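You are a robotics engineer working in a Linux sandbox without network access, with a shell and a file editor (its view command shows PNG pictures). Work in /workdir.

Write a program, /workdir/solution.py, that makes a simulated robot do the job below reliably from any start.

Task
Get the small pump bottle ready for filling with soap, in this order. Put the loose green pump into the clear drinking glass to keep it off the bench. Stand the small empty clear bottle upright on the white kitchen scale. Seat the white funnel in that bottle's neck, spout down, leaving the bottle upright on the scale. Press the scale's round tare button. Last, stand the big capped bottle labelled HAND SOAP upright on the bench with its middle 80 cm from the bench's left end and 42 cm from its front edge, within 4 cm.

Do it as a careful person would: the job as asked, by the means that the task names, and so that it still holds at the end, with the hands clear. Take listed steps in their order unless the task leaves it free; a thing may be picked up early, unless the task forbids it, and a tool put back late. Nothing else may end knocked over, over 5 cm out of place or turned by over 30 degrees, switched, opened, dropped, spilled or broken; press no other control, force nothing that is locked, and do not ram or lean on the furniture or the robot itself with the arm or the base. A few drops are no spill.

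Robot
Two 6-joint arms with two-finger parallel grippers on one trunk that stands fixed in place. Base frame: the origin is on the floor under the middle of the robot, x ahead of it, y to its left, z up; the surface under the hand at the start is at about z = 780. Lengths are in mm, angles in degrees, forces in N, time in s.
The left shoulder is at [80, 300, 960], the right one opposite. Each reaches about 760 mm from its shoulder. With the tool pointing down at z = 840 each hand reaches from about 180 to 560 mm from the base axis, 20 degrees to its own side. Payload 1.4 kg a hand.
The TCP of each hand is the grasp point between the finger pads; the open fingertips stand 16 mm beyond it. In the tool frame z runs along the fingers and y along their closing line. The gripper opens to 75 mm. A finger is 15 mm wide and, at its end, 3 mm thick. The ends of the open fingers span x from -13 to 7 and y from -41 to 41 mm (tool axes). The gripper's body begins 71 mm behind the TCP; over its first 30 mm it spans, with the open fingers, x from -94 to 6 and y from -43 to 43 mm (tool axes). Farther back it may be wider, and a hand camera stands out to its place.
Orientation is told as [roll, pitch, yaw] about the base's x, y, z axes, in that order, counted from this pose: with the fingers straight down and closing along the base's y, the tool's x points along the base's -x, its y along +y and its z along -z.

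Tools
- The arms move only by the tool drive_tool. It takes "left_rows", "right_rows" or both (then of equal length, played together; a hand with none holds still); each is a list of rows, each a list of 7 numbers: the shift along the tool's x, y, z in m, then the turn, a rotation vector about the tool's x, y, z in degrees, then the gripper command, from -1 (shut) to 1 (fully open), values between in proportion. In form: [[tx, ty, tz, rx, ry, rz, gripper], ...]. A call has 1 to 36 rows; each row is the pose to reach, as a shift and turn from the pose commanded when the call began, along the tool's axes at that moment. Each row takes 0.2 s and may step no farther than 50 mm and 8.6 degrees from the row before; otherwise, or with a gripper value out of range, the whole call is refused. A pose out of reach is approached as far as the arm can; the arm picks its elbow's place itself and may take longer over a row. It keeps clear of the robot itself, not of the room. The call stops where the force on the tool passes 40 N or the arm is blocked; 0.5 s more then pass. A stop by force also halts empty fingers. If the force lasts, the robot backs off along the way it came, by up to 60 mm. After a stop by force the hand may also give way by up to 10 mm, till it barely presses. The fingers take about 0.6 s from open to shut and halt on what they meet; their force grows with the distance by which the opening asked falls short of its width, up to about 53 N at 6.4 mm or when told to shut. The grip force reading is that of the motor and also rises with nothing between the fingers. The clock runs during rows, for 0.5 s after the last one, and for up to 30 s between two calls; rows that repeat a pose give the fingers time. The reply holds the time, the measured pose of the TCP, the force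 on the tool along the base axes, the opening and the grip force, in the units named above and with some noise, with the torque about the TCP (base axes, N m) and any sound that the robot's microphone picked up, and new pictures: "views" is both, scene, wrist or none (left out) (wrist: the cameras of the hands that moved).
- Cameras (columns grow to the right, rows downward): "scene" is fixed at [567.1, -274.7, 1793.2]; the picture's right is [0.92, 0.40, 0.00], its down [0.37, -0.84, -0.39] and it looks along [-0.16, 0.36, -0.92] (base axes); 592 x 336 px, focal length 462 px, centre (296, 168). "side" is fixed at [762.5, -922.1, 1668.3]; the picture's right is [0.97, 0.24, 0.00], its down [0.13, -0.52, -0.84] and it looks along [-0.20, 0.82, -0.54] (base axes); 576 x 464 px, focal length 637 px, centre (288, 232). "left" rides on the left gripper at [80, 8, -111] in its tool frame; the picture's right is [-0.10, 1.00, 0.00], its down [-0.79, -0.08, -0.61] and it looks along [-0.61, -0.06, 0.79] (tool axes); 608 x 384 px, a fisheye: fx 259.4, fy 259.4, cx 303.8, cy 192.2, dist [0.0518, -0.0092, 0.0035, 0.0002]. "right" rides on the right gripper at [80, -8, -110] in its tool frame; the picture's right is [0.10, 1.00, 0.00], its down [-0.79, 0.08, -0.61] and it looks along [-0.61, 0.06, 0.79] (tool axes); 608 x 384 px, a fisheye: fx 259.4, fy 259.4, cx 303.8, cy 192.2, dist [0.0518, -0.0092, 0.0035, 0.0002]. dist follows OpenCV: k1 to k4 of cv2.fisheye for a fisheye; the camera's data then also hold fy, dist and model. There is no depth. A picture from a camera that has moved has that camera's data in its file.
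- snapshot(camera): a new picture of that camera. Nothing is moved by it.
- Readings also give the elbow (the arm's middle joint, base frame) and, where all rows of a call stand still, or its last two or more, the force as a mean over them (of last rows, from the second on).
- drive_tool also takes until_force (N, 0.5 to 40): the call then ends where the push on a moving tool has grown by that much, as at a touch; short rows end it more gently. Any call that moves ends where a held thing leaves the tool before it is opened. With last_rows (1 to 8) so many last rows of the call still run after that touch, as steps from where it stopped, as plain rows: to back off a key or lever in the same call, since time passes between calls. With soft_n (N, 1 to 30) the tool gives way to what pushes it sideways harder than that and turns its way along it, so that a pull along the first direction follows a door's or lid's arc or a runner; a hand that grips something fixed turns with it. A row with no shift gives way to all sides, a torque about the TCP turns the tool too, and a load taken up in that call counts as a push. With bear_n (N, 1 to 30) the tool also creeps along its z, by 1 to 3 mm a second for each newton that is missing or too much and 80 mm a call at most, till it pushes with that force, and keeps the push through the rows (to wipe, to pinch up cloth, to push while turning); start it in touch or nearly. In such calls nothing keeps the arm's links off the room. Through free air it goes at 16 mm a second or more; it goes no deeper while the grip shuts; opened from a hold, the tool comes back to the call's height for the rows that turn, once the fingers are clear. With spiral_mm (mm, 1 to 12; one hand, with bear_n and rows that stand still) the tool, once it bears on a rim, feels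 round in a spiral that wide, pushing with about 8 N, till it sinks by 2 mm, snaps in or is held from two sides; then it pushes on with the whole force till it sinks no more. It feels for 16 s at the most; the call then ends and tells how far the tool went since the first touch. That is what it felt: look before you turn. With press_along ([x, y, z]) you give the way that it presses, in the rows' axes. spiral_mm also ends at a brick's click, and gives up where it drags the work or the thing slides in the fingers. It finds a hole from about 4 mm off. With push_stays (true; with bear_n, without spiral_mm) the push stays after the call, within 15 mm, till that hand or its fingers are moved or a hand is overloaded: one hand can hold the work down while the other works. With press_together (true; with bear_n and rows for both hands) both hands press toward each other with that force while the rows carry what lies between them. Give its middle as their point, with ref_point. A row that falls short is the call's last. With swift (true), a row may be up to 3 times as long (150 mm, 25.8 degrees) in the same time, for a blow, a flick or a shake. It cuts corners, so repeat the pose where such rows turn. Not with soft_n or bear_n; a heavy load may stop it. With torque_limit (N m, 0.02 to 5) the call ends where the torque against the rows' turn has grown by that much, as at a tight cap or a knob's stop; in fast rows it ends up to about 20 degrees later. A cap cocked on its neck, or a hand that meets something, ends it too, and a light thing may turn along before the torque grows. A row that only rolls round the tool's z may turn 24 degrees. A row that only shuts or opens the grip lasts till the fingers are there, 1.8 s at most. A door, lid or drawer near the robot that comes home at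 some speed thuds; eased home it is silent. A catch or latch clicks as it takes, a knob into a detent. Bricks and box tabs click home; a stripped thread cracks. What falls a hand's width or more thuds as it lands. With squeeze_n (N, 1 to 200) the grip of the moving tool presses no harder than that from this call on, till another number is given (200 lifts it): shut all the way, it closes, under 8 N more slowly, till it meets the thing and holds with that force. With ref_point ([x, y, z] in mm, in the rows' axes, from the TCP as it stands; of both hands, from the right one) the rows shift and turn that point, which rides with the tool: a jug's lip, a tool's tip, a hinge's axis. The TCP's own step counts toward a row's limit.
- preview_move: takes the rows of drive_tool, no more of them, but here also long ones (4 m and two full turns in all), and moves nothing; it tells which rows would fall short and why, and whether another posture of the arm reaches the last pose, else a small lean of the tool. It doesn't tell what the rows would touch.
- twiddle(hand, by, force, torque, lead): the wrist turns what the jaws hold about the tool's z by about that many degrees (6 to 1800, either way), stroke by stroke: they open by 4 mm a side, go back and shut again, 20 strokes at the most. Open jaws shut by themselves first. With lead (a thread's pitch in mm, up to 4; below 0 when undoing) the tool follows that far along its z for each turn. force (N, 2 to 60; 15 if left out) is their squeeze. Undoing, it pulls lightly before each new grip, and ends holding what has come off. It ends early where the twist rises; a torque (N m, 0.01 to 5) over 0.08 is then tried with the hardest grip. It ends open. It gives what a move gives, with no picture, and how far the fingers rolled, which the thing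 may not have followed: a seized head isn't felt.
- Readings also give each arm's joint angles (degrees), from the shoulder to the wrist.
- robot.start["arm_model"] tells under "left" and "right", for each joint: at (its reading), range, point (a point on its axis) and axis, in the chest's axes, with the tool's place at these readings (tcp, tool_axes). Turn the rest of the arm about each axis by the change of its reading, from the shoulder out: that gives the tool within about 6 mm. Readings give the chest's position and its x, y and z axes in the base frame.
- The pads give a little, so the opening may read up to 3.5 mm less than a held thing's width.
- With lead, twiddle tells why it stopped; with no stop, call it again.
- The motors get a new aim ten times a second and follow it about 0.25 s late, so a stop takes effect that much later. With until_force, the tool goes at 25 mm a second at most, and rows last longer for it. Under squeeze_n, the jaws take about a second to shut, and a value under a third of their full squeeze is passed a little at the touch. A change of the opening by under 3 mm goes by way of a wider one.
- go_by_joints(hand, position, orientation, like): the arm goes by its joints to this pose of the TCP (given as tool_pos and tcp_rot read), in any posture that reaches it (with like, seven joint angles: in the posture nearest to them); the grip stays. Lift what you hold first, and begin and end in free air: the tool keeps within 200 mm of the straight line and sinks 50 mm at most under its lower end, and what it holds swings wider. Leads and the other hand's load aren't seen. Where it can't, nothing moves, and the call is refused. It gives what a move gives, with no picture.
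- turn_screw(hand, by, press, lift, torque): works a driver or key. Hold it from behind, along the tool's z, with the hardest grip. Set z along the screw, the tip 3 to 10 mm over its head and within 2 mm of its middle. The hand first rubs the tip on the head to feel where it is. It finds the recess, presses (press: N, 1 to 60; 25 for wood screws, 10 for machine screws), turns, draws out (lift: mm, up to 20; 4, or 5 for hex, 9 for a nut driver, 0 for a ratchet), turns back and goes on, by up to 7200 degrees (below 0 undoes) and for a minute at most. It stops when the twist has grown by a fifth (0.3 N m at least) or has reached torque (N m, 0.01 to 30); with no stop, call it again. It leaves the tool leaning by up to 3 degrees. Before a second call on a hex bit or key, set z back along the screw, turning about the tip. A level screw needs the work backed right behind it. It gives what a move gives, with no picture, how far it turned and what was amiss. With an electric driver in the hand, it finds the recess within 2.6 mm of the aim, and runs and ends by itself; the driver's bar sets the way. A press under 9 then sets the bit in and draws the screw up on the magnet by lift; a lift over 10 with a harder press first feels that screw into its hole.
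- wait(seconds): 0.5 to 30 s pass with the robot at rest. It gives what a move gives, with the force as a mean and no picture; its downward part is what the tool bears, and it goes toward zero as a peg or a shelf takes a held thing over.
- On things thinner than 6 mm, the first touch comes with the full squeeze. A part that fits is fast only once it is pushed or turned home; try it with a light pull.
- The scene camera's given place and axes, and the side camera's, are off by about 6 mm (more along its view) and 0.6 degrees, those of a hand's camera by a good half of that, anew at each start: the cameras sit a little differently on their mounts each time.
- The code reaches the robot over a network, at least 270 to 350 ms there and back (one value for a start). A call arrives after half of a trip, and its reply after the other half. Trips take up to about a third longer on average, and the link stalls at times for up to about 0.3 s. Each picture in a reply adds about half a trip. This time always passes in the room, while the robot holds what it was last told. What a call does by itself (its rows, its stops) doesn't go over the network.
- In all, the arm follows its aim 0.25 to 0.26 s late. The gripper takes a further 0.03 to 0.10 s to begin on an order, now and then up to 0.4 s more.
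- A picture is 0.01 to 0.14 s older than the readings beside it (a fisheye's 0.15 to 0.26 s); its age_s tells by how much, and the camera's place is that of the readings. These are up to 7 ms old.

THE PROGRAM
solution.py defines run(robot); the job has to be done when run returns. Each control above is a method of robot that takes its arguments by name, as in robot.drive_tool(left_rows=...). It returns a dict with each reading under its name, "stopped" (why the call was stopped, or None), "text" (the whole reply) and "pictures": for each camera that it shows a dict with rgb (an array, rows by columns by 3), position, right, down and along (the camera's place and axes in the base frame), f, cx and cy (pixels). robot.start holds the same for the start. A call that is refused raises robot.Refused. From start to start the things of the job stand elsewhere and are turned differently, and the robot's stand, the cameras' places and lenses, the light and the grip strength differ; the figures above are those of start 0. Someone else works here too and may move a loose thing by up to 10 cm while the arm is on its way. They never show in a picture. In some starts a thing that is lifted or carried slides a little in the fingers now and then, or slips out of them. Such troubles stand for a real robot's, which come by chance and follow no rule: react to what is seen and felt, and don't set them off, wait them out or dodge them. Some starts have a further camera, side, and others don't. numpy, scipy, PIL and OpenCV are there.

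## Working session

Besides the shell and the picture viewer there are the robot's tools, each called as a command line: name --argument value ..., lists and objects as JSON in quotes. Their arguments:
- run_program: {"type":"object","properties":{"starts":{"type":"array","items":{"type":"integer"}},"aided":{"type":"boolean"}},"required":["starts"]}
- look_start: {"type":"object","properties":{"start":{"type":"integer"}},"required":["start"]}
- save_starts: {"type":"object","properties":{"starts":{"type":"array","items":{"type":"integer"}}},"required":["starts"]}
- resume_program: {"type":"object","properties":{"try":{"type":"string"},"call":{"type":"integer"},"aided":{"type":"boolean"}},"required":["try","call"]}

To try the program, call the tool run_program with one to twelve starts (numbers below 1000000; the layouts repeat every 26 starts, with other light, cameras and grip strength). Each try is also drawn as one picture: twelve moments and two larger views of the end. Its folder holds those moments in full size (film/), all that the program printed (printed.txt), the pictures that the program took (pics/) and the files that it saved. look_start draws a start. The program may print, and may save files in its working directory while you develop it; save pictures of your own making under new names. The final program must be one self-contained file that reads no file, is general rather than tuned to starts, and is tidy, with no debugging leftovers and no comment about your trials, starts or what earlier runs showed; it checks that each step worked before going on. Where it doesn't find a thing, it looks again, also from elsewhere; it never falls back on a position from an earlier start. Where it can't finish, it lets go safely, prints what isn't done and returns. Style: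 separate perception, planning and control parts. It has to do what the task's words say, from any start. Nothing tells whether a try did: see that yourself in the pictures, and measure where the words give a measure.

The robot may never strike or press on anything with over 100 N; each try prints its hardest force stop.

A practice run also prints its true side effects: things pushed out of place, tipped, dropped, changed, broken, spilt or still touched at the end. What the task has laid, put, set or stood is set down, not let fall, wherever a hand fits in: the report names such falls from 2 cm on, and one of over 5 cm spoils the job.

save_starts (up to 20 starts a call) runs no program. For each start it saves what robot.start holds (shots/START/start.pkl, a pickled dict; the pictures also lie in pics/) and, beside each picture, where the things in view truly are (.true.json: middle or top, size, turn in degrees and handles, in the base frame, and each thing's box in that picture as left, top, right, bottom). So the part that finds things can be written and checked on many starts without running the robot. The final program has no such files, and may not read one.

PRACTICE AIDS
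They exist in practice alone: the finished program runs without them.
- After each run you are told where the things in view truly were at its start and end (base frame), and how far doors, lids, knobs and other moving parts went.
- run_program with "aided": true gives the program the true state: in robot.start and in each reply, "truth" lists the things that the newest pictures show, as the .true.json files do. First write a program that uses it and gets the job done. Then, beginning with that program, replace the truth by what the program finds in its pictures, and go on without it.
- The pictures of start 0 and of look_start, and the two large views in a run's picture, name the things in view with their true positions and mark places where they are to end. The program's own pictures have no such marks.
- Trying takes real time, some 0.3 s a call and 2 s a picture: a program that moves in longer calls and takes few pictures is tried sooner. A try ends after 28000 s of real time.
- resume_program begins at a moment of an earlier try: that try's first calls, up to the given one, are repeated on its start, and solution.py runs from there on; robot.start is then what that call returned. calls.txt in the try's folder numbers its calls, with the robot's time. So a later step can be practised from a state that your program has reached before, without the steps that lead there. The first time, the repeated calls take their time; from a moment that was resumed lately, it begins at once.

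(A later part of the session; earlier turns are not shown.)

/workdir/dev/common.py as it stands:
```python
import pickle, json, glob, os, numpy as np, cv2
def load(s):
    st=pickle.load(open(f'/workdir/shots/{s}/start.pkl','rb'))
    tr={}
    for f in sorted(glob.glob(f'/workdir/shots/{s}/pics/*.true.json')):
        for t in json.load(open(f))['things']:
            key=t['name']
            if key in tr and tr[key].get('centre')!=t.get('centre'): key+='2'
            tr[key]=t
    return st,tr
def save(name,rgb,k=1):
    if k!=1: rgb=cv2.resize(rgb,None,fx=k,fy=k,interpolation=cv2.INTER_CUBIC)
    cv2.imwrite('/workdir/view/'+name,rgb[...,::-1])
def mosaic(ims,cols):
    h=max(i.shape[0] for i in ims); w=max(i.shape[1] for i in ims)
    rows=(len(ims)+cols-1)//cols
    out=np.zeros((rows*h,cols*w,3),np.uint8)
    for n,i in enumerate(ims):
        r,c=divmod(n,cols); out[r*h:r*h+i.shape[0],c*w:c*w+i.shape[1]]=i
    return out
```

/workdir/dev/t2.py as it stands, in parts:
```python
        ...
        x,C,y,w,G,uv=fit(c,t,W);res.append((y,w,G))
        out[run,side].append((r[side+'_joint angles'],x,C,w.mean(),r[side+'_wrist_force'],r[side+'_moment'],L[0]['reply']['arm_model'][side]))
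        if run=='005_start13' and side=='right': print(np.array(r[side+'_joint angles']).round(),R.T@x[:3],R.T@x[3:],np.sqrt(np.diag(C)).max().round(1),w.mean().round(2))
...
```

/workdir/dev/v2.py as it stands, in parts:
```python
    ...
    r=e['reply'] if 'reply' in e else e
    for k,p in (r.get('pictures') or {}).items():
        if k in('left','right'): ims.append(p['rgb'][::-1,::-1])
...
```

```bash
mkdir -p /workdir/src; cd /workdir/src; cat > a_geometry.py <<'E'
"""Gets the small pump bottle ready for filling with soap.

The parts, in order: geometry, the robot's build, the things' shapes, perception, planning,
control and the job. Lengths are in mm and angles in degrees; poses are 4 x 4 matrices.
"""
import itertools
from dataclasses import dataclass, field

import cv2
import numpy as np
from scipy import ndimage
from scipy.spatial.transform import Rotation

# ======================================================================================
# Geometry
# ======================================================================================

X, Y, Z = np.eye(3)
BENCH_HEIGHT = 780.0


def turn(vector):
    """The pose that turns by a rotation vector."""
    pose = np.eye(4)
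    pose[:3, :3] = cv2.Rodrigues(np.radians(vector))[0]
    return pose


def shift(vector):
    pose = np.eye(4)
    pose[:3, 3] = vector
    return pose


def nudge(six):
    """The pose of a shift (first three numbers) and a rotation vector (last three)."""
    pose = turn(six[3:])
    pose[:3, 3] = six[:3]
    return pose


def as_six(pose):
    """The inverse of nudge."""
    return np.r_[pose[:3, 3], Rotation.from_matrix(pose[:3, :3]).as_rotvec(degrees=True)]


def inverse(pose):
    result = np.eye(4)
    result[:3, :3] = pose[:3, :3].T
    result[:3, 3] = -pose[:3, 3] @ pose[:3, :3]
    return result


def place(pose, points):
    return np.asarray(points) @ pose[:3, :3].T + pose[:3, 3]


def length(vectors):
    return np.linalg.norm(vectors, axis=-1)


def unit(vectors):
    return vectors / (length(vectors)[..., None] + 1e-12)


def wrapped(angle, period=360.0):
    return (angle + period / 2) % period - period / 2


def bearing(vector):
    return np.degrees(np.arctan2(vector[1], vector[0]))


def lean(pose):
    """The angle between a pose's z axis and the vertical."""
    return np.degrees(np.arccos(np.clip(pose[2, 2], -1, 1)))


def pointing(heading, tilt):
    """The tool's turn with its fingers tilted from straight down toward a heading."""
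    return turn(heading * Z) @ turn((180 - tilt) * Y)


def circle(count):
    angles = np.linspace(0, 2 * np.pi, count, endpoint=False)
    return np.c_[np.cos(angles), np.sin(angles), np.zeros(count)]


def spaced(first, last, step):
    """Evenly spaced values or points from first to last, no more than step apart."""
    span = np.linalg.norm(np.subtract(last, first))
    return np.linspace(first, last, int(np.ceil(span / step)) + 1)


def lattice(xs, ys, zs):
    return np.stack(np.meshgrid(xs, ys, zs, indexing="ij"), axis=-1).reshape(-1, 3)


def box_surface(low, high, step):
    points = lattice(*(spaced(a, b, step) for a, b in zip(low, high)))
    return points[((points == low) | (points == high)).any(axis=1)]
E
cat > b_robot.py <<'E'
# ======================================================================================
# The robot's build
# ======================================================================================

HANDS = ("left", "right")
FULL_OPENING = 75.0
FINGER_TIP = 16.0


class Chain:
    """One arm's kinematics. The angles are swing, shoulder, elbow, wrist pitch, yaw and roll."""

    AXES = np.array([Z, Y, Y, Y, X, Z])
    SHOULDER, UPPER_ARM, FOREARM, WRIST = 20.0, 264.0, 252.2, 74.0
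    TOOL = np.array([44.0, 0.0, 166.5])
    LOW = np.array([-140.0, -80.0, 0.0, -74.0, -88.0, -118.0])
    HIGH = np.array([140.0, 118.0, 161.0, 101.7, 88.0, 118.0])

    def __init__(self, start, hand):
        x, y, _ = start["arm_model"][hand]["point"][0]
        self.base = np.add(start["chest position"], (x, y, 0.0))
        self.steps = [self.base, self.SHOULDER * X, self.UPPER_ARM * Z, self.FOREARM * Z,
                      self.WRIST * Z, 0 * Z]

    def links(self, angles):
        """The poses of the six links and, last, of the tool."""
        poses = [np.eye(4)]
        for step, axis, angle in zip(self.steps, self.AXES, angles):
            joint = turn(angle * axis)
            joint[:3, 3] = step
            poses.append(poses[-1] @ joint)
        return poses[1:] + [poses[-1] @ shift(self.TOOL)]

    def tool(self, angles):
        return self.links(angles)[-1]

    def solve(self, pose):
        """The elbow-up angles for a tool pose; beyond reach the elbow comes out straight."""
        wrist = place(pose, -self.TOOL) - self.base
        swing = bearing(wrist)
        axes = turn(-swing * Z) @ pose
        pitch = np.arctan2(axes[0, 2], axes[2, 2]) % (2 * np.pi)
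        yaw = -np.arcsin(np.clip(axes[1, 2], -1, 1))
        roll = np.arctan2(axes[1, 0], axes[1, 1])
        out = length(wrist[:2]) - self.SHOULDER - self.WRIST * np.sin(pitch)
        up = wrist[2] - self.WRIST * np.cos(pitch)
        upper, fore = self.UPPER_ARM, self.FOREARM
        elbow = np.arccos(np.clip((out**2 + up**2 - upper**2 - fore**2) / (2 * upper * fore), -1, 1))
        shoulder = np.arctan2(out, up) - np.arctan2(fore * np.sin(elbow), upper + fore * np.cos(elbow))
        return np.r_[swing, np.degrees([shoulder, elbow, pitch - shoulder - elbow, yaw, roll])]

    def slack(self, angles):
        """How far the tightest joint is from its end."""
        return np.minimum(angles - self.LOW, self.HIGH - angles).min()


def finger_surface():
    """Points on the +y finger of a shut gripper."""
    heights, backs, widths = np.array([(-71, -94, 24), (-55, -94, 24), (-48, -76, 23), (-38, -50, 19),
                                       (-15, -33, 9.5), (4, -19, 5.5), (16, -9, 3)]).T
    return np.vstack([lattice(spaced(np.interp(z, heights, backs), 7, 12),
                              (0, np.interp(z, heights, widths)), [z])
                      for z in np.union1d(heights, np.arange(-32, 16, 7))])


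FINGER = finger_surface()
TOOL_LINK = 6
LINK_PIECES = [
    (1, box_surface((-45, -50, -40), (45, 50, 310), 30)),
    (2, box_surface((-90, -50, -30), (30, 50, 110), 30)),
    (2, box_surface((-65, -42, 110), (32, 42, 285), 25)),
    (3, box_surface((-92, -36, -25), (32, 36, 106), 22)),
    (TOOL_LINK, np.vstack([31 * circle(12) + (-44, 0, z) for z in range(-160, -99, 20)])),
    (TOOL_LINK, box_surface((-94, -45, -101), (6, 45, -72), 15)),
]
CAMERA_PIECES = [
    (TOOL_LINK, box_surface((-15, -12, -135), (70, 12, -115), 20)),
    (TOOL_LINK, box_surface((70, -27, -141), (108, 27, -103), 19)),
]


def hand_pieces(hand, opening):
    """The fingers and the rack that shows between them, as point sets in the tool's frame."""
    finger = FINGER + opening / 2 * Y
    rack = box_surface((-5, -45, -72), (6, 32 - opening / 2, -63), 20)
    return [finger, finger * (1, -1, 1), rack * (1, 1 if hand == "right" else -1, 1)]
E
cat > /workdir/dev/build.py <<'E'
import glob,sys
def source(extra=()):
    return '\n\n'.join(open(f).read() for f in sorted(glob.glob('/workdir/src/*.py'))+list(extra))
if __name__=='__main__':
    open('/workdir/dev/sol.py','w').write(source())
    if len(sys.argv)>1:
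        open('/workdir/solution.py','w').write(source([] if sys.argv[1]=='final' else ['/workdir/dev/'+f for f in sys.argv[1:]]))
E
cd ../dev; python build.py; cat > t9.py <<'E'
from sol import *
import pickle
np.set_printoptions(suppress=True,precision=2,linewidth=200)
for run in ('005_start3','005_start8','004_start0'):
  L=pickle.load(open(f'/workdir/runs/{run}/log.pkl','rb'));st=L[0]['reply']
  for h in HANDS:
    c=Chain(st,h);E=[]
    for e in L:
        r=e['reply']
        if h+'_tool_pos' not in r: continue
        T=shift(r[h+'_tool_pos']);T[:3,:3]=Rotation.from_euler('xyz',r[h+'_tcp_rot'],degrees=True).as_matrix();T=T@pointing(0,0)
        q=np.delete(r[h+'_joint angles'],2)+[0,0,-13.76,13.76,-90,0]
        if h=='left': q*=[-1,1,1,1,-1,-1]
        E.append(np.r_[c.solve(T)-q,as_six(inverse(T)@c.tool(q)),as_six(inverse(T)@c.tool(c.solve(T)))[:3],r['chest position']])
    print(np.mean(E,0),'\n   ',np.std(E,0))
E
python t9.py
```

```text
[  0.    -0.01  -0.01   0.02   0.01   0.01  -0.01  -0.02   0.13  -0.     0.01  -0.01   0.     0.     0.     0.     0.   960.1 ] 
    [0.04 0.06 0.06 0.06 0.05 0.04 0.19 0.22 0.23 0.05 0.06 0.04 0.   0.   0.   0.   0.   0.  ]
[ -0.01  -0.01   0.01   0.01  -0.01  -0.01  -0.05   0.04   0.06   0.01   0.    -0.     0.    -0.    -0.     0.     0.   960.1 ] 
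    [0.04 0.05 0.08 0.07 0.06 0.05 0.24 0.23 0.24 0.05 0.05 0.04 0.   0.   0.   0.   0.   0.  ]
[  0.    -0.05   0.03   0.03  -0.     0.02  -0.19  -0.02   0.23   0.    -0.01  -0.02  -0.     0.    -0.     0.3    0.   960.  ] 
    [0.05 0.05 0.07 0.05 0.05 0.05 0.27 0.24 0.26 0.04 0.05 0.04 0.   0.   0.   0.   0.   0.  ]
[ -0.    -0.07   0.06   0.02  -0.     0.01  -0.26  -0.02   0.27  -0.    -0.01  -0.01   0.    -0.    -0.     0.3    0.   960.  ] 
    [0.05 0.05 0.09 0.08 0.06 0.04 0.2  0.32 0.21 0.06 0.05 0.05 0.   0.   0.   0.   0.   0.  ]
[  0.02   0.    -0.06   0.08  -0.02   0.02  -0.16  -0.13   0.29   0.02  -0.03  -0.    -0.     0.    -0.     0.    -0.1  959.9 ] 
    [0.03 0.05 0.08 0.04 0.03 0.04 0.15 0.23 0.16 0.03 0.04 0.02 0.   0.   0.   0.   0.   0.  ]
[ -0.01   0.02  -0.07   0.06  -0.    -0.01   0.11   0.02   0.17   0.01  -0.    -0.01  -0.    -0.    -0.     0.    -0.1  959.9 ] 
    [0.03 0.06 0.11 0.09 0.02 0.05 0.22 0.26 0.26 0.03 0.05 0.06 0.   0.   0.   0.   0.   0.  ]
```

```bash
cd /workdir/src; cat > c_shapes.py <<'E'
# ======================================================================================
# The things' shapes, and the outlines by which they show in a picture
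# ======================================================================================

DARKER, LIGHTER, DARK_LINE, LIGHT_LINE, ANY_EDGE, GREY_EDGE, GREEN_EDGE = range(7)


@dataclass
class Outline:
    """Points on a thing, the ways along and out of its outline there, and how each one looks."""
    points: np.ndarray
    along: np.ndarray
    outward: np.ndarray
    cues: np.ndarray

    @staticmethod
    def level(points, outward, cue):
        outward = np.broadcast_to(outward, np.shape(points))
        return Outline(np.asarray(points), np.cross(Z, outward), outward, np.full(len(points), cue))

    @staticmethod
    def ring(radius, centre, cue):
        return Outline.level(radius * circle(96) + centre, circle(96), cue)

    @staticmethod
    def line(first, last, outward, cue, step=2.0):
        points = spaced(first, last, step)[1:-1]
        along, outward = (np.tile(way, (len(points), 1)) for way in (unit(points[1] - points[0]), outward))
        return Outline(points, along, outward, np.full(len(points), cue))

    @staticmethod
    def rectangle(half, corner, centre, cue, step):
        inner = np.r_[np.subtract(half, corner), 0]
        parts = [Outline.line(centre + way * (inner + corner) - np.cross(Z, way) * inner,
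                              centre + way * (inner + corner) + np.cross(Z, way) * inner, way, cue, step)
                 for way in (X, Y, -X, -Y)]
        if corner:
            ways = place(turn(7.5 * Z), circle(24))
            parts.append(Outline.level(centre + np.sign(ways) * inner + corner * ways, ways, cue))
        return Outline.joined(parts)

    @staticmethod
    def joined(parts):
        return Outline(*(np.concatenate(column) for column in zip(*(vars(part).values() for part in parts))))

    def only(self, which):
        return Outline(*(column[which] for column in vars(self).values()))


class Lathe:
    """A round solid from (height, radius) rows; a third column is the radius along y of an oval."""

    def __init__(self, profile, cue=None, opaque=False, pose=np.eye(4)):
        profile = np.array(profile, float)
        self.heights, self.radii = profile[:, 0], profile[:, 1:].max(axis=1)
        self.cue, self.opaque, self.pose = cue, opaque, pose
        corners = np.vstack([self.heights[0] * Z, profile[:, [1, -1, 0]], self.heights[-1] * Z])
        rings = np.vstack([spaced(a, b, 2.5)[:-1] for a, b in itertools.pairwise(corners)] + [corners[-1]])
        mesh = place(pose, rings[:, None] * (circle(60) + Z))
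        following = np.roll(mesh, -1, axis=1)
        self.normals = unit(np.cross(following[1:] - mesh[:-1], mesh[1:] - following[:-1]))
        self.ring_edges = (mesh[1:-1] + following[1:-1]) / 2
        self.side_edges = (following[:-1] + following[1:]) / 2
        self.surface = mesh[::3, ::4].reshape(-1, 3)

    def outline(self, eye):
        """The mesh edges between a face turned toward the eye and one turned away from it."""
        parts = []
        for points, first, second in ((self.ring_edges, self.normals[:-1], self.normals[1:]),
                                      (self.side_edges, self.normals, np.roll(self.normals, -1, axis=1))):
            sight = eye - points
            a, b = (first * sight).sum(axis=-1), (second * sight).sum(axis=-1)
            edge = a * b < 0
            outward = unit(first[edge] * abs(b[edge, None]) + second[edge] * abs(a[edge, None]))
            parts.append(Outline(points[edge], unit(np.cross(outward, sight[edge])), outward,
                                 np.full(edge.sum(), self.cue)))
        return Outline.joined(parts)

    def distance(self, points):
        """How far points are from the solid; below zero inside it."""
        points = place(inverse(self.pose), points)
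        height = points[..., 2]
        out = length(points[..., :2]) - np.interp(height, self.heights, self.radii)
        over = np.maximum(self.heights[0] - height, height - self.heights[-1])
        return np.where((out > 0) & (over > 0), np.hypot(out, over), np.maximum(out, over))


class Block:
    """A box-shaped solid."""
    cue, opaque = None, False

    def __init__(self, low, high):
        self.low, self.high = np.array(low, float), np.array(high, float)
        self.surface = lattice(*zip(low, high))

    def distance(self, points):
        out = np.maximum(self.low - points, points - self.high)
        return length(np.maximum(out, 0)) + np.minimum(out.max(axis=-1), 0)


@dataclass
class Shape:
    solids: list
    marks: list = field(default_factory=list)

    def outline(self, eye):
        return Outline.joined(self.marks + [solid.outline(eye) for solid in self.solids if solid.cue is not None])

    def distance(self, points):
        return np.min([solid.distance(points) for solid in self.solids], axis=0)

    def surface(self):
        return np.vstack([solid.surface for solid in self.solids])

    def hides(self, points, eye):
        """Which of the points lie behind an opaque part, seen from the eye."""
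        hidden = np.zeros(len(points), bool)
        ways = unit(eye - points)
        for solid in self.solids:
            if solid.opaque:
                centre = solid.surface.mean(axis=0)
                reach = length(solid.surface - centre).max()
                steps = ((centre - points) * ways).sum(axis=1)[:, None] + np.linspace(-reach, reach, 25)
                samples = points[:, None] + ways[:, None] * np.maximum(steps, 0)[..., None]
                hidden |= (solid.distance(samples) < -1.5).any(axis=1)
        return hidden


SCALE_TOP = 18.0
PAN = np.array([18.0, 0.0, SCALE_TOP])
DISPLAY = np.array([-86.0, 0.0, SCALE_TOP])
BUTTON = np.array([-86.0, -55.0, 21.0])
GLASS_FLOOR, GLASS_TOP = 15.0, 92.0
BOTTLE_TOP, FUNNEL_TOP, SOAP_TOP = 128.0, 72.0, 179.0
PUMP_TIP = -118.5

SHAPES = {
    "bench": Shape([], [Outline.line(0 * Y, -1400 * Y, -X, ANY_EDGE, 20),
                        Outline.line(0 * X, 700 * X, Y, ANY_EDGE, 20)]),
    "scale": Shape([Block((-110, -85, 0), (110, 85, SCALE_TOP))],
                   [Outline.rectangle((110, 85), 20, SCALE_TOP * Z, DARKER, 6),
                    Outline.rectangle((12, 30), 0, DISPLAY, LIGHTER, 4),
                    Outline.ring(9, BUTTON - Z, LIGHTER)]),
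    "glass": Shape([Lathe([(0, 36), (GLASS_TOP, 39.5)])], [Outline.ring(38.3, 91 * Z, DARK_LINE)]),
    "bottle": Shape([Lathe([(0, 21, 16), (4, 24.5, 19), (90, 24.5, 19), (98, 21, 17), (108, 12, 12),
                            (BOTTLE_TOP, 12, 12)], GREY_EDGE)]),
    "funnel": Shape([Lathe([(0, 5.5), (30, 6.3), (60, 31), (FUNNEL_TOP, 32)], GREY_EDGE, opaque=True)],
                    [Outline.ring(31.3, FUNNEL_TOP * Z, LIGHT_LINE)]),
    "soap": Shape([Lathe([(161, 16.3), (SOAP_TOP, 16.3)], ANY_EDGE, opaque=True),
                   Lathe([(0, 29), (5, 33), (122, 33), (135, 28), (152, 15), (161, 15)], GREY_EDGE, opaque=True)]),
    "pump": Shape([Lathe([(-8, 14), (8, 14)], GREEN_EDGE, opaque=True),
                   Lathe([(23, 6.5), (31, 7), (34, 9.5), (39, 9)], GREEN_EDGE),
                   Lathe([(10, 4), (27, 3)], GREEN_EDGE, opaque=True, pose=shift(37 * Z) @ turn(105 * Y)),
                   Lathe([(PUMP_TIP, 2), (-36, 2)], DARKER),
                   Lathe([(-36, 2), (-25, 5), (23, 5)])]),
}


def gripper_shape(opening):
    """The fingers' edges that a hand's own camera sees against the room."""
    marks = []
    for side in (1, -1):
        inner = (np.array([(-9, 0, 16), (-19, 0, 4), (-45, 0, -42)]) + opening / 2 * Y) * (1, side, 1)
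        outer = (np.array([(6, 4.8, 8), (6, 9.5, -15), (6, 23, -48)]) + opening / 2 * Y) * (1, side, 1)
        marks += [Outline.line(a, b, -side * Y, LIGHTER) for a, b in itertools.pairwise(inner)]
        marks += [Outline.line(a, b, side * Y, LIGHTER) for a, b in itertools.pairwise(outer)]
    return Shape([], marks)
E
cat > d_perception.py <<'E'
# ======================================================================================
# Perception
# ======================================================================================


def soft(response, half=0.04):
    """A response squeezed into 0 to 1."""
    response = np.maximum(response, 0)
    return response / (response + half)


class Picture:
    """One picture with its lens, and how strongly it shows each kind of edge."""

    def __init__(self, camera, data):
        self.camera = camera
        self.rgb = np.asarray(data["rgb"], np.float32)
        self.stated = shift(data["position"])
        self.stated[:3, :3] = Rotation.from_matrix(np.c_[data["right"], data["down"], data["along"]]).as_matrix()
        self.focal, self.centre = data["f"], np.array([data["cx"], data["cy"]]) - 0.5
        self.bend = np.r_[data["dist"][::-1], 1] if data.get("model") == "fisheye" else None
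        red, green, blue = cv2.split(self.rgb)
        self.grey = (red + green + blue) / 3
        self.warmth = (red - (green + blue) / 2) / (self.grey + 12)
        self.greenness = (green - np.maximum(red, blue)) / (self.grey + 25)
        level = cv2.GaussianBlur(self.grey, (0, 0), 3)[..., None] + 12
        first, second = ((0, 1), (1, 0)), ((0, 2), (1, 1), (2, 0))
        self.grey_slope = self.derivatives(self.grey, 0.8, first) / level
        self.grey_curve = self.derivatives(self.grey - level[..., 0], 1.0, second) / level
        self.warm_slope = self.derivatives(self.warmth, 1.1, first)
        self.green_slope = self.derivatives(self.greenness, 0.9, first)
        rows, columns = np.indices(self.grey.shape)
        self.open = np.zeros(self.grey.shape, np.uint8)
        self.open[3:-3, 3:-3] = 1
        if self.bend is not None:
            self.open[np.hypot(columns - self.centre[0], rows - self.centre[1]) > 0.485 * columns.shape[1]] = 0

    @staticmethod
    def derivatives(image, blur, orders):
        return np.dstack([ndimage.gaussian_filter(image, blur, order) for order in orders])

    def project(self, points):
        """The pixels of points given in the camera's frame."""
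        if self.bend is None:
            return self.centre + self.focal * points[..., :2] / np.maximum(points[..., 2:], 1)
        across = length(points[..., :2]) + 1e-9
        angle = np.minimum(np.arctan2(across, points[..., 2]), 1.8)
        return self.centre + points[..., :2] * (self.focal * angle * np.polyval(self.bend, angle**2) / across)[..., None]

    @staticmethod
    def sample(image, pixels, how=cv2.INTER_CUBIC):
        grid = pixels.reshape(len(pixels), -1, 2).astype(np.float32)
        if not grid.size:
            return np.zeros(pixels.shape[:-1] + image.shape[2:])
        return cv2.remap(image, grid, None, how).reshape(pixels.shape[:-1] + image.shape[2:])

    def shows(self, pixels):
        return self.sample(self.open, pixels, cv2.INTER_NEAREST) > 0

    def cover(self, points, margin):
        """Rules out what lies behind a convex piece, given in the camera's frame."""
        points = points[points[:, 2] > 0]
        if len(points) > 2:
            hull = cv2.convexHull(self.project(points).round().astype(np.int32))
            cv2.fillConvexPoly(self.open, hull, 0)
            if margin:
                cv2.polylines(self.open, [hull], True, 0, 2 * margin)

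    def response(self, cue, pixels, normals):
        """How much the picture looks like that cue at the pixels, going out along the normals."""
        def slope(image):
            return (self.sample(image, pixels) * normals).sum(axis=-1)

        if cue in (DARK_LINE, LIGHT_LINE):
            across, down = normals[..., 0], normals[..., 1]
            weights = np.stack([across**2, 2 * across * down, down**2], axis=-1)
            return (self.sample(self.grey_curve, pixels) * weights).sum(axis=-1) * (2 if cue == DARK_LINE else -2)
        if cue == GREEN_EDGE:
            return -slope(self.green_slope)
        if cue == ANY_EDGE:
            return np.hypot(slope(self.grey_slope), 1.5 * slope(self.warm_slope))
        if cue == GREY_EDGE:
            return 0.6 * np.minimum(abs(slope(self.grey_slope)), 0.5) + 2.5 * slope(self.warm_slope)
        return slope(self.grey_slope) * (1 if cue == LIGHTER else -1)

    def responses(self, cues, pixels, normals):
        """Like response, with one cue for each row of pixels."""
        result = np.zeros(pixels.shape[:-1], np.float32)
        for cue in np.unique(cues):
            result[cues == cue] = self.response(cue, pixels[cues == cue], normals[cues == cue])
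        return result

    def trace(self, outline, pose):
        """The pixels and outward normals of an outline at a pose in the camera's frame."""
        pixels, along, outward = (self.project(place(pose, outline.points + 0.3 * way))
                                  for way in (0, outline.along, outline.outward))
        normals = unit((along - pixels)[:, ::-1] * (1, -1))
        return pixels, normals * np.sign(((outward - pixels) * normals).sum(axis=1))[:, None]


class Belief:
    """A joint normal estimate of named groups of small corrections."""

    def __init__(self):
        self.mean, self.covariance, self.slots = np.zeros(0), np.zeros((0, 0)), {}

    def __getitem__(self, name):
        return self.mean[self.slots[name]]

    def fade(self, name, keep, added):
        """Keeps that share of a group and adds doubt: a covariance, or standard deviations."""
        added = np.diag(np.square(added)) if np.ndim(added) == 1 else added
        if name not in self.slots:
            self.slots[name] = slice(len(self.mean), len(self.mean) + len(added))
            self.mean, self.covariance = np.pad(self.mean, (0, len(added))), np.pad(self.covariance, (0, len(added)))
        slot = self.slots[name]
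        scale = np.ones(len(self.mean))
        scale[slot] = keep
        self.mean = self.mean * scale
        self.covariance = self.covariance * np.outer(scale, scale)
        self.covariance[slot, slot] += added

    def root(self):
        values, vectors = np.linalg.eigh(self.covariance)
        return vectors * np.sqrt(np.maximum(values, 0))

    def sensitivity(self, pose_of, names):
        """How a pose moves with each correction: one 3 x 4 matrix each, to apply to world points."""
        result = np.zeros((len(self.mean), 3, 4))
        back = inverse(pose_of())
        for name in names:
            for index in range(self.slots[name].start, self.slots[name].stop):
                self.mean[index] += 1e-3
                result[index] = (pose_of() @ back - np.eye(4))[:3] * 1e3
                self.mean[index] -= 1e-3
        return result


@dataclass
class Thing:
    """A thing with its first guessed pose, in the world or in the tool's frame of a hand."""
    shape: Shape
    anchor: np.ndarray
    hand: str = None


class World:
    """Where the things, the hands and the cameras truly are.

    The arms' readings and the cameras' stated places are off by millimetres and degrees, so
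    their errors are estimated along with the things' poses.
    """

    PLAY = np.array([0.17, 0.15, 0.15, 0.17, 0.17, 0.17])

    def __init__(self, start):
        self.chains = {hand: Chain(start, hand) for hand in HANDS}
        self.belief, self.things, self.angles, self.opening, self.force = Belief(), {}, {}, {}, {}
        for camera in ("scene", "side"):
            self.belief.fade(camera, 0, [5, 5, 10, 0.5, 0.5, 0.5])
        for hand in HANDS:
            self.belief.fade(hand, 0, [2.5, 2.5, 3.5, 0.35, 0.35, 0.35])
            self.belief.fade((hand, "base"), 0, [9, 6, 5, 0.6, 0.6, 0])
            self.belief.fade((hand, "zero"), 0, [1.5, 2, 2, 2.5, 2.5, 2.5])
            self.belief.fade((hand, "flex"), 0, [0, 0.3, 0.5, 0.5, 0, 0])
            self.belief.fade((hand, "play"), 0, self.PLAY)
        self.read(start)

    def read(self, reply):
        """Takes in the readings of a reply."""
        for hand in HANDS:
            pose = shift(reply[hand + "_tool_pos"])
            pose[:3, :3] = Rotation.from_euler("xyz", reply[hand + "_tcp_rot"], degrees=True).as_matrix()
            angles = self.chains[hand].solve(pose @ pointing(0, 0))
            moved = abs(angles - self.angles.get(hand, angles))
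            keep = np.exp(-length(moved) / 80 - 0.3 * np.clip(moved - 0.15, 0, 1))
            self.belief.fade((hand, "play"), keep, self.PLAY * np.sqrt(1 - keep**2))
            self.angles[hand], self.opening[hand] = angles, reply[hand + "_width"]
            self.force[hand] = np.array(reply[hand + "_wrist_force"])

    def joint_errors(self, hand, angles):
        levers = np.sin(np.radians(np.cumsum(angles[1:4]))) * (2.0, 1.0, 0.5)
        loads = np.r_[0, np.cumsum(levers[::-1])[::-1], 0, 0]
        return self.belief[hand, "zero"] + self.belief[hand, "play"] + self.belief[hand, "flex"] * loads

    def base_error(self, hand):
        base = self.chains[hand].base
        return shift(base) @ nudge(self.belief[hand, "base"]) @ shift(-base)

    def links(self, hand, angles=None):
        """The true poses of an arm's links when its joints read so, or as they read now."""
        angles = self.angles[hand] if angles is None else angles
        return self.base_error(hand) @ np.array(self.chains[hand].links(angles + self.joint_errors(hand, angles)))

    def tool(self, hand, angles=None):
        return self.links(hand, angles)[TOOL_LINK]

    def angles_for(self, hand, pose):
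        """What the joints read when the tool truly has that pose."""
        angles = self.chains[hand].solve(inverse(self.base_error(hand)) @ pose)
        return angles - self.joint_errors(hand, angles - self.joint_errors(hand, angles))

    def camera(self, picture):
        pose = picture.stated @ nudge(self.belief[picture.camera])
        if picture.camera in HANDS:
            hand = picture.camera
            return self.tool(hand) @ inverse(self.chains[hand].tool(self.angles[hand])) @ pose
        return pose

    def pose(self, name):
        thing = self.things[name]
        pose = thing.anchor @ nudge(self.belief[name])
        return self.tool(thing.hand) @ pose if thing.hand else pose

    def position(self, name, point=(0, 0, 0)):
        return place(self.pose(name), point)

    def grip(self, name):
        """A held thing's pose in the tool's frame."""
        return self.things[name].anchor @ nudge(self.belief[name])

    def held(self, hand):
        return next((name for name, thing in self.things.items() if thing.hand == hand), None)

    def put(self, name, pose, doubt, hand=None, shape=None):
        """Starts a thing afresh at a pose, free or in a hand."""
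        self.things[name] = Thing(shape or SHAPES[name], inverse(self.tool(hand)) @ pose if hand else pose, hand)
        self.doubt(name, doubt, keep=0)

    def doubt(self, name, deviations, keep=1):
        """Adds doubt about a thing's shift and turn, in the world's axes or those of its hand."""
        axes = np.kron(np.eye(2), self.things[name].anchor[:3, :3])
        self.belief.fade(name, keep, axes.T @ np.diag(np.square(deviations)) @ axes)

    @staticmethod
    def arm_groups(hand):
        return [(hand, part) for part in ("base", "zero", "flex", "play")] if hand in HANDS else []

    def pieces(self, hand, angles=None, opening=None):
        """The convex pieces of an arm with its hand and camera, as point sets in the world."""
        links = self.links(hand, angles)
        fingers = hand_pieces(hand, self.opening[hand] if opening is None else opening)
        return [place(links[link], points)
                for link, points in CAMERA_PIECES + LINK_PIECES + [(TOOL_LINK, piece) for piece in fingers]]

    def mask_robot(self, picture):
        back = inverse(self.camera(picture))
        for hand in HANDS:
            own = hand == picture.camera
            for piece in self.pieces(hand)[len(CAMERA_PIECES) if own else 0:]:
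                picture.cover(place(back, piece), 3)


class Sighting:
    """One thing's outline as it should show in a picture, and the edges found across it."""

    STEP = 0.5

    def __init__(self, pixels, normals, cues, gains, noise, picture, now):
        self.pixels, self.normals, self.gains, self.noise, self.now = pixels, normals, gains, noise, now
        self.reach = float(np.clip(np.ceil(3.5 * length(gains).max()), 6, 50))
        self.offsets = np.arange(-self.reach, self.reach + 0.1, self.STEP)
        across = pixels[:, None] + normals[:, None] * self.offsets[:, None]
        self.profiles = picture.responses(cues, across, normals[:, None]) * picture.shows(across)
        self.rows = np.arange(len(pixels))
        self.share = min(1.0, 16 / len(pixels))
        self.match(now)

    def columns(self, offsets):
        return np.clip(np.rint((offsets + self.reach) / self.STEP).astype(int), 1, len(self.offsets) - 2)

    def expected(self, state):
        return self.gains @ (state - self.now)

    def match(self, state):
        """Finds, for each point, the edge next to where the state puts it."""
        near = np.exp(-(self.offsets - self.expected(state)[:, None]) ** 2 / 8)
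        column = self.columns(self.offsets[np.argmax(soft(self.profiles, 0.1) * near, axis=1)])
        for _ in range(3):
            before, peak, after = (self.profiles[self.rows, column + step] for step in (-1, 0, 1))
            top = np.clip((after - before) / np.maximum(4 * peak - 2 * before - 2 * after, 1e-6), -1, 1)
            self.found = self.offsets[column] + self.STEP * top
            column = self.columns(self.found)
        self.strength = soft(np.maximum(peak, 0) ** 2, 0.03**2)

    def agreement(self, state):
        """For each point, from 0 to 1, how well a clear edge lies where the state puts it."""
        return self.strength / (1 + ((self.found - self.expected(state)) / (2.5 * self.noise)) ** 2) ** 2

    def merit(self, blur):
        """The profiles' worth for a search that is still that many pixels coarse."""
        wide = ndimage.maximum_filter1d(soft(self.profiles, 0.06), 2 * int(blur / self.STEP / 2) + 1, axis=1)
        return ndimage.gaussian_filter1d(wide, blur / self.STEP / 2, axis=1)


class Tracker:
    """Corrects the world so that the things' outlines fall on the edges in a picture.

    A state is a correction of the belief, in units of the belief's own doubt.
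    """

    SEEN = 0.4

    def __init__(self, world):
        self.world = world
        self.random = np.random.default_rng(0)

    def observe(self, picture, names=None):
        """Takes a picture in; tells, from 0 to 1, how well each thing in view was seen."""
        belief = self.world.belief
        mean, root = belief.mean.copy(), belief.root()
        state, spread = np.zeros(len(mean)), np.eye(len(mean))
        support = {}
        for stage in ("all", "all", "each", "fine"):
            belief.mean = mean + root @ state
            sightings = self.sightings(picture, names or list(self.world.things), root, state)
            if not sightings:
                belief.mean = mean
                return {}
            if stage == "all":
                state = self.search(list(sightings.values()), state, spread)
                spread = 0.3 * spread
                continue
            if stage == "each":
                support = self.search_each(sightings, state)
            seen = [sighting for name, sighting in sightings.items() if support.get(name, 0) > self.SEEN]
            state, spread = self.fit(seen, state)
        belief.mean, belief.covariance = mean + root @ state, root @ spread @ root.T
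        return {name: float(sighting.agreement(state).mean()) for name, sighting in sightings.items()}

    def sightings(self, picture, names, root, state):
        world = self.world
        camera = world.camera(picture)
        back, eye = inverse(camera), camera[:3, 3]
        camera_motion = world.belief.sensitivity(lambda: world.camera(picture),
                                                 [picture.camera] + world.arm_groups(picture.camera))
        poses = {name: world.pose(name) for name in world.things}
        result = {}
        for name in names:
            thing, pose = world.things[name], poses[name]
            outline = thing.shape.outline(place(inverse(pose), eye))
            pixels, normals = picture.trace(outline, back @ pose)
            keep = np.unique(np.c_[pixels // 3, outline.cues], axis=0, return_index=True)[1]
            keep = keep[picture.shows(pixels[keep])]
            for other, other_pose in poses.items():
                into = inverse(other_pose)
                keep = keep[~world.things[other].shape.hides(place(into @ pose, outline.points[keep]), place(into, eye))]
            if len(keep) < 10:
                continue
            points, pixels, normals = place(pose, outline.points[keep]), pixels[keep], normals[keep]
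            slopes = np.stack([((picture.project(place(back, points + 0.1 * axis)) - pixels) * normals).sum(axis=1) * 10
                               for axis in (X, Y, Z)], axis=1)
            motion = world.belief.sensitivity(lambda: world.pose(name), [name] + world.arm_groups(thing.hand))
            levers = slopes[:, :, None] * np.c_[points, np.ones(len(points))][:, None]
            gains = levers.reshape(-1, 12) @ (motion - camera_motion).reshape(-1, 12).T @ root
            noise = np.hypot(0.45, 0.45 * length(slopes))
            result[name] = Sighting(pixels, normals, outline.cues[keep], gains, noise, picture, state)
        return result

    def search(self, sightings, centre, spread):
        """The state near centre that lays most of the outlines on edges, by narrowing random trials."""
        root = np.linalg.cholesky(spread + 1e-9 * np.eye(len(spread)))
        gains = np.vstack([sighting.gains for sighting in sightings]) @ root
        _, sizes, ways = np.linalg.svd(gains, full_matrices=False)
        ways = ways[:8] @ root.T
        extent = length(sizes) / np.sqrt(len(gains))
        middle, scatter = np.zeros(len(ways)), 2 * np.eye(len(ways))
        for blur in np.geomspace(np.clip(extent, 1.5, 12), 1.2, 8 if extent > 3 else 3):
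            trials = self.random.multivariate_normal(middle, scatter, 1500 if extent > 3 else 300)
            scores = -0.3 * (trials**2).sum(axis=1)
            for sighting in sightings:
                offsets = sighting.expected(centre) + trials @ (sighting.gains @ ways.T).T
                scores += sighting.merit(blur)[sighting.rows, sighting.columns(offsets)].sum(axis=1)
            best = trials[np.argsort(-scores)[:len(trials) // 15]]
            middle, scatter = best.mean(axis=0), 1.4 * np.cov(best.T)
        return centre + middle @ ways

    def search_each(self, sightings, state):
        """Seeks each thing within the doubt that the others leave; tells how well it is seen."""
        support = {name: sighting.agreement(state).mean() for name, sighting in sightings.items()}
        for name in sorted(sightings, key=support.get, reverse=True):
            sighting = sightings[name]
            others = [sightings[other] for other in sightings if other != name and support[other] > self.SEEN]
            fits = []
            for guess in (state, self.search([sighting], *self.fit(others, state))):
                sighting.match(guess)
                fitted = self.fit(others + [sighting], guess)[0]
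                sighting.match(fitted)
                fits.append((sighting.agreement(fitted).mean(), fitted))
            support[name], fitted = max(fits, key=lambda fit: fit[0])
            sighting.match(fitted)
            if support[name] > self.SEEN:
                state[:] = fitted
        return support

    @staticmethod
    def fit(sightings, state):
        """The robust least-squares state for the matched edges, and its covariance."""
        for _ in range(6):
            normal, pull = np.eye(len(state)), np.zeros(len(state))
            for sighting in sightings:
                weighted = sighting.gains.T * (sighting.share * sighting.agreement(state) / sighting.noise**2)
                normal += weighted @ sighting.gains
                pull += weighted @ (sighting.found + sighting.gains @ sighting.now)
            state = np.linalg.solve(normal, pull)
        return state, np.linalg.inv(normal)
E
sed -i 's/self.now = pixels, normals, gains, noise, now$/self.now = pixels, normals, gains, noise, now.copy()/' d_perception.py
cd ../dev; python build.py; cat > dbg.py <<'E'
import sol
from sol import *
from common import *
import time
np.set_printoptions(suppress=True,precision=1,linewidth=220)
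NAMES={'scale':'kitchen scale','glass':'tumbler','bottle':'clear bottle','funnel':'small funnel','soap':'soap refill bottle','pump':'green pump'}
def true_poses(T):
    P={}
    for n,k in NAMES.items():
        if k not in T: continue
        t=T[k];c=np.array([*t['centre'][:2],780.])
        if n=='scale':
            P[n]=shift(c)@turn((t['yaw']+90)*Z);P['bench']=P[n]@shift((-260,520,0))
        elif n=='pump':
            P[n]=shift(t['centre'])@turn(t['yaw']*Z)@shift(-54*Y)@turn(90*X)@turn(200*Z)
        else: P[n]=shift(c)@turn(t['yaw']*Z)
    return P
def overlay(world,pic,k=2,names=None):
    im=cv2.resize(pic.rgb.astype(np.uint8),None,fx=k,fy=k,interpolation=cv2.INTER_CUBIC)
    m=cv2.resize(pic.open,None,fx=k,fy=k,interpolation=cv2.INTER_NEAREST)
    im[(m==0)&(cv2.dilate(m,np.ones((3,3)))>0)]=(60,60,255)
    n=len(world.belief.mean);z=np.zeros(n)
    for name,s in Tracker(world).sightings(pic,names or list(world.things),np.zeros((n,n)),z).items():
        for p,a in zip(s.pixels,s.agreement(z)):
            u=((p+.5)*k-.5).round().astype(int);im[u[1]:u[1]+1+(k>2),u[0]:u[0]+1+(k>2)]=(0,255,255) if a>.4 else (255,0,0)
    return im[::-1,::-1].copy() if pic.camera in HANDS else im
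E
cat > t10.py <<'E'
from dbg import *
import sys
run=sys.argv[1];show=[int(a) for a in sys.argv[2:]]
L=pickle.load(open(f'/workdir/runs/{run}/log.pkl','rb'));st=L[0]['reply'];P=true_poses({t['name']:t for t in st['truth']})
w=World(st);tr=Tracker(w);rng=np.random.default_rng(1);ims=[];i=0
for n,p in P.items(): w.put(n,shift(np.r_[rng.normal(0,3,2),0])@p,[6,6,.3,.1,.1,{'bottle':40,'bench':.5,'pump':5}.get(n,2)] if n!='pump' else [6,6,1,3,15,5])
for e in L:
    r=e['reply']
    if 'left_tool_pos' in r: w.read(r)
    for c in sorted(r.get('pictures') or {},key=lambda c:c!='scene'):
        t=time.time();pic=Picture(c,r['pictures'][c]);w.mask_robot(pic);a=w.tool(c) if c in HANDS else np.eye(4)
        s=tr.observe(pic);b=w.tool(c) if c in HANDS else np.eye(4)
        print(i,c,'%.2fs'%(time.time()-t),b[:3,3]-a[:3,3],as_six(b@inverse(a))[3:],' '.join(f'{k[:3]}{v:.2f}' for k,v in s.items()))
        if i in show: ims.append(overlay(w,pic))
        i+=1
for n,p in P.items(): print(n,as_six(inverse(inverse(P['scale'])@p)@inverse(w.pose('scale'))@w.pose(n)))
for k in w.belief.slots: print(k,w.belief[k])
if ims: save('a.png',mosaic(ims,2))
E
export OMP_NUM_THREADS=1; python t10.py 004_start0 4 7 10 13
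```

```text
0 scene 0.34s [0. 0. 0.] [0. 0. 0.] sca0.90 ben0.89 gla0.85 bot0.58 fun0.76 soa0.57 pum0.42
1 right 0.32s [-5.5 -8.1  9.6] [ 0.6 -1.3 -0.6] sca0.65 bot0.65 fun0.55 soa0.55 pum0.46
2 left 0.30s [-1.3  0.9  9.3] [ 0.1  0.  -2.8] sca0.82 ben0.96 gla0.96 fun0.68 pum0.49
3 side 0.28s [0. 0. 0.] [0. 0. 0.] sca0.82 ben0.90 bot0.60 fun0.59 soa0.66 pum0.23
4 scene 0.19s [0. 0. 0.] [0. 0. 0.] sca0.90 ben0.89 gla0.90 bot0.57 fun0.76 soa0.58 pum0.39
5 left 0.23s [ 3.   0.  -1.9] [ 0.1 -0.   0.2] sca0.86 ben0.85 gla0.79 fun0.67 soa0.79 pum0.37
6 left 0.22s [ 0.7  1.2 -0.2] [ 0.6 -0.2  0.1] sca0.93 ben0.87 gla0.87 bot0.30 fun0.61 pum0.69
7 scene 0.15s [0. 0. 0.] [0. 0. 0.] sca0.95 ben0.89 gla0.94 bot0.50 fun0.75 soa0.54
8 right 0.22s [ 4.   8.3 -8.5] [-0.5 -0.5  0.2] ben0.83 fun0.66 pum0.62
9 right 0.17s [ 0.9 -0.3  0.9] [-0.  -0.  -0.2] ben0.81 fun0.65 pum0.57
10 right 0.21s [-0.6  2.1 -3.1] [ 0.3 -0.1 -0.3] sca0.72 gla0.94 bot0.21 fun0.55 soa0.82 pum0.57
11 right 0.23s [-2.4  1.1 -0.7] [-0.  -0.2 -0. ] sca0.74 ben0.85 bot0.39 fun0.61 soa0.65 pum0.20
12 scene 0.18s [0. 0. 0.] [0. 0. 0.] sca0.90 ben0.88 gla0.94 bot0.54 fun0.71 soa0.59
13 right 0.22s [-0.9  1.4 -2.5] [ 0.1 -0.1  0.1] sca0.80 ben0.80 bot0.62 fun0.63 soa0.62
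14 right 0.22s [-0.5  0.7 -0.8] [-0.1  0.  -0. ] sca0.84 ben0.72 bot0.53 fun0.61 soa0.70
15 right 0.22s [ 1.3 -2.1 -0.9] [-0.1  0.  -0.3] sca0.81 ben0.88 bot0.53 fun0.58 soa0.65
16 scene 0.16s [0. 0. 0.] [0. 0. 0.] sca0.93 ben0.94 bot0.49 fun0.75 soa0.55 pum0.43
17 right 0.23s [ 0.3 -0.3  0.6] [ 0.  -0.1  0. ] sca0.81 ben0.86 bot0.66 fun0.69 soa0.61
18 right 0.24s [-1.3  1.1 -2.7] [0.  0.1 0.3] sca0.77 ben0.88 gla0.81 bot0.51 fun0.69 soa0.63
19 right 0.22s [-0.8  1.2  0.1] [-0.  -0.2  0.3] sca0.75 ben0.89 gla0.79 bot0.46 fun0.52 soa0.72 pum0.32
20 right 0.23s [ 0.3  0.  -0.2] [-0.  -0.1 -0.1] sca0.78 ben0.82 gla0.80 bot0.46 fun0.50 soa0.71 pum0.34
21 right 0.24s [ 0.  -0.  -0.1] [-0.  0. -0.] sca0.77 ben0.87 gla0.82 bot0.41 fun0.55 soa0.68 pum0.35
22 scene 0.15s [0. 0. 0.] [0. 0. 0.] sca0.95 ben0.93 bot0.46 fun0.75 soa0.59 pum0.54
23 left 0.10s [ 3.8  1.9 -0.5] [ 0.  -0.5  0.4] ben0.86
24 scene 0.16s [0. 0. 0.] [0. 0. 0.] sca0.94 ben0.87 gla0.96 bot0.45 fun0.75 soa0.57
25 right 0.16s [-0.7  2.2 -0. ] [0.1 0.1 0.3] ben0.87 fun0.69 soa0.68 pum0.65
26 scene 0.18s [0. 0. 0.] [0. 0. 0.] sca0.94 ben0.87 gla0.96 bot0.48 fun0.75 soa0.56
27 right 0.16s [ 0.1  0.  -0.2] [ 0.  0. -0.] ben0.86 fun0.70 soa0.66 pum0.65
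28 scene 0.15s [0. 0. 0.] [0. 0. 0.] sca0.94 ben0.89 gla0.96 bot0.48 fun0.75 soa0.59
29 right 0.18s [ 1.  -1.6  0.1] [ 0.  -0.  -0.3] ben0.91 bot0.48 fun0.64 soa0.70 pum0.45
scale [0. 0. 0. 0. 0. 0.]
bench [ 2.  -1.1 -0.6 -0.2 -0.2 -0. ]
glass [ 0.4  0.7  1.7 -0.1  0.1 -0.1]
bottle [ 2.   1.5  1.4  0.   0.2 12.8]
funnel [-0.4  0.1  1.6  0.1 -0.2 -0.2]
soap [-0.5 -1.8  1.3 -0.1 -0.1  0.3]
pump [-0.  -1.9 -2.4 -0.5  0.4  6.3]
scene [ 1.6 -1.  -3.7  0.4  0.3 -0.2]
side [-3.2  1.7 -1.8 -0.1 -0.2 -0.4]
left [-1.6  1.5 -2.9  0.3 -0.1  0.1]
('left', 'base') [ 1.2 -1.6  5.1  0.1 -0.8 -0. ]
('left', 'zero') [ 0.6  0.2  0.4 -0.1 -0.2  3.1]
('left', 'flex') [-0.  -0.   0.1  0.1 -0.   0. ]
('left', 'play') [ 0.1  0.   0.  -0.  -0.1 -0. ]
right [ 1.1  0.1 -9.4 -0.   0.1  0. ]
('right', 'base') [-9.  -2.4 -0.3 -0.1 -1.1  0. ]
('right', 'zero') [-0.1  1.3 -0.5 -1.9 -0.3  0.7]
('right', 'flex') [-0.  -0.   0.4 -0.4  0.  -0. ]
('right', 'play') [-0.1  0.   0.  -0.  -0.   0.1]
scale [-0.  -1.9 -0.8  0.2 -0.   0.1]
bench [ 0.8  2.8 -0.  -0.  -0.2  0.1]
glass [-0.5 -0.9  0.4  0.1  0.1  0. ]
bottle [ 2.5 -1.6  0.2  0.1  0.  12.9]
funnel [-0.1  0.6  0.1  0.1 -0.1 -0.1]
soap [ 0.1 -0.6  0.1 -0.1  0.   0.4]
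pump [-3.2  1.  -3.3 -0.7  0.4  6.3]
```

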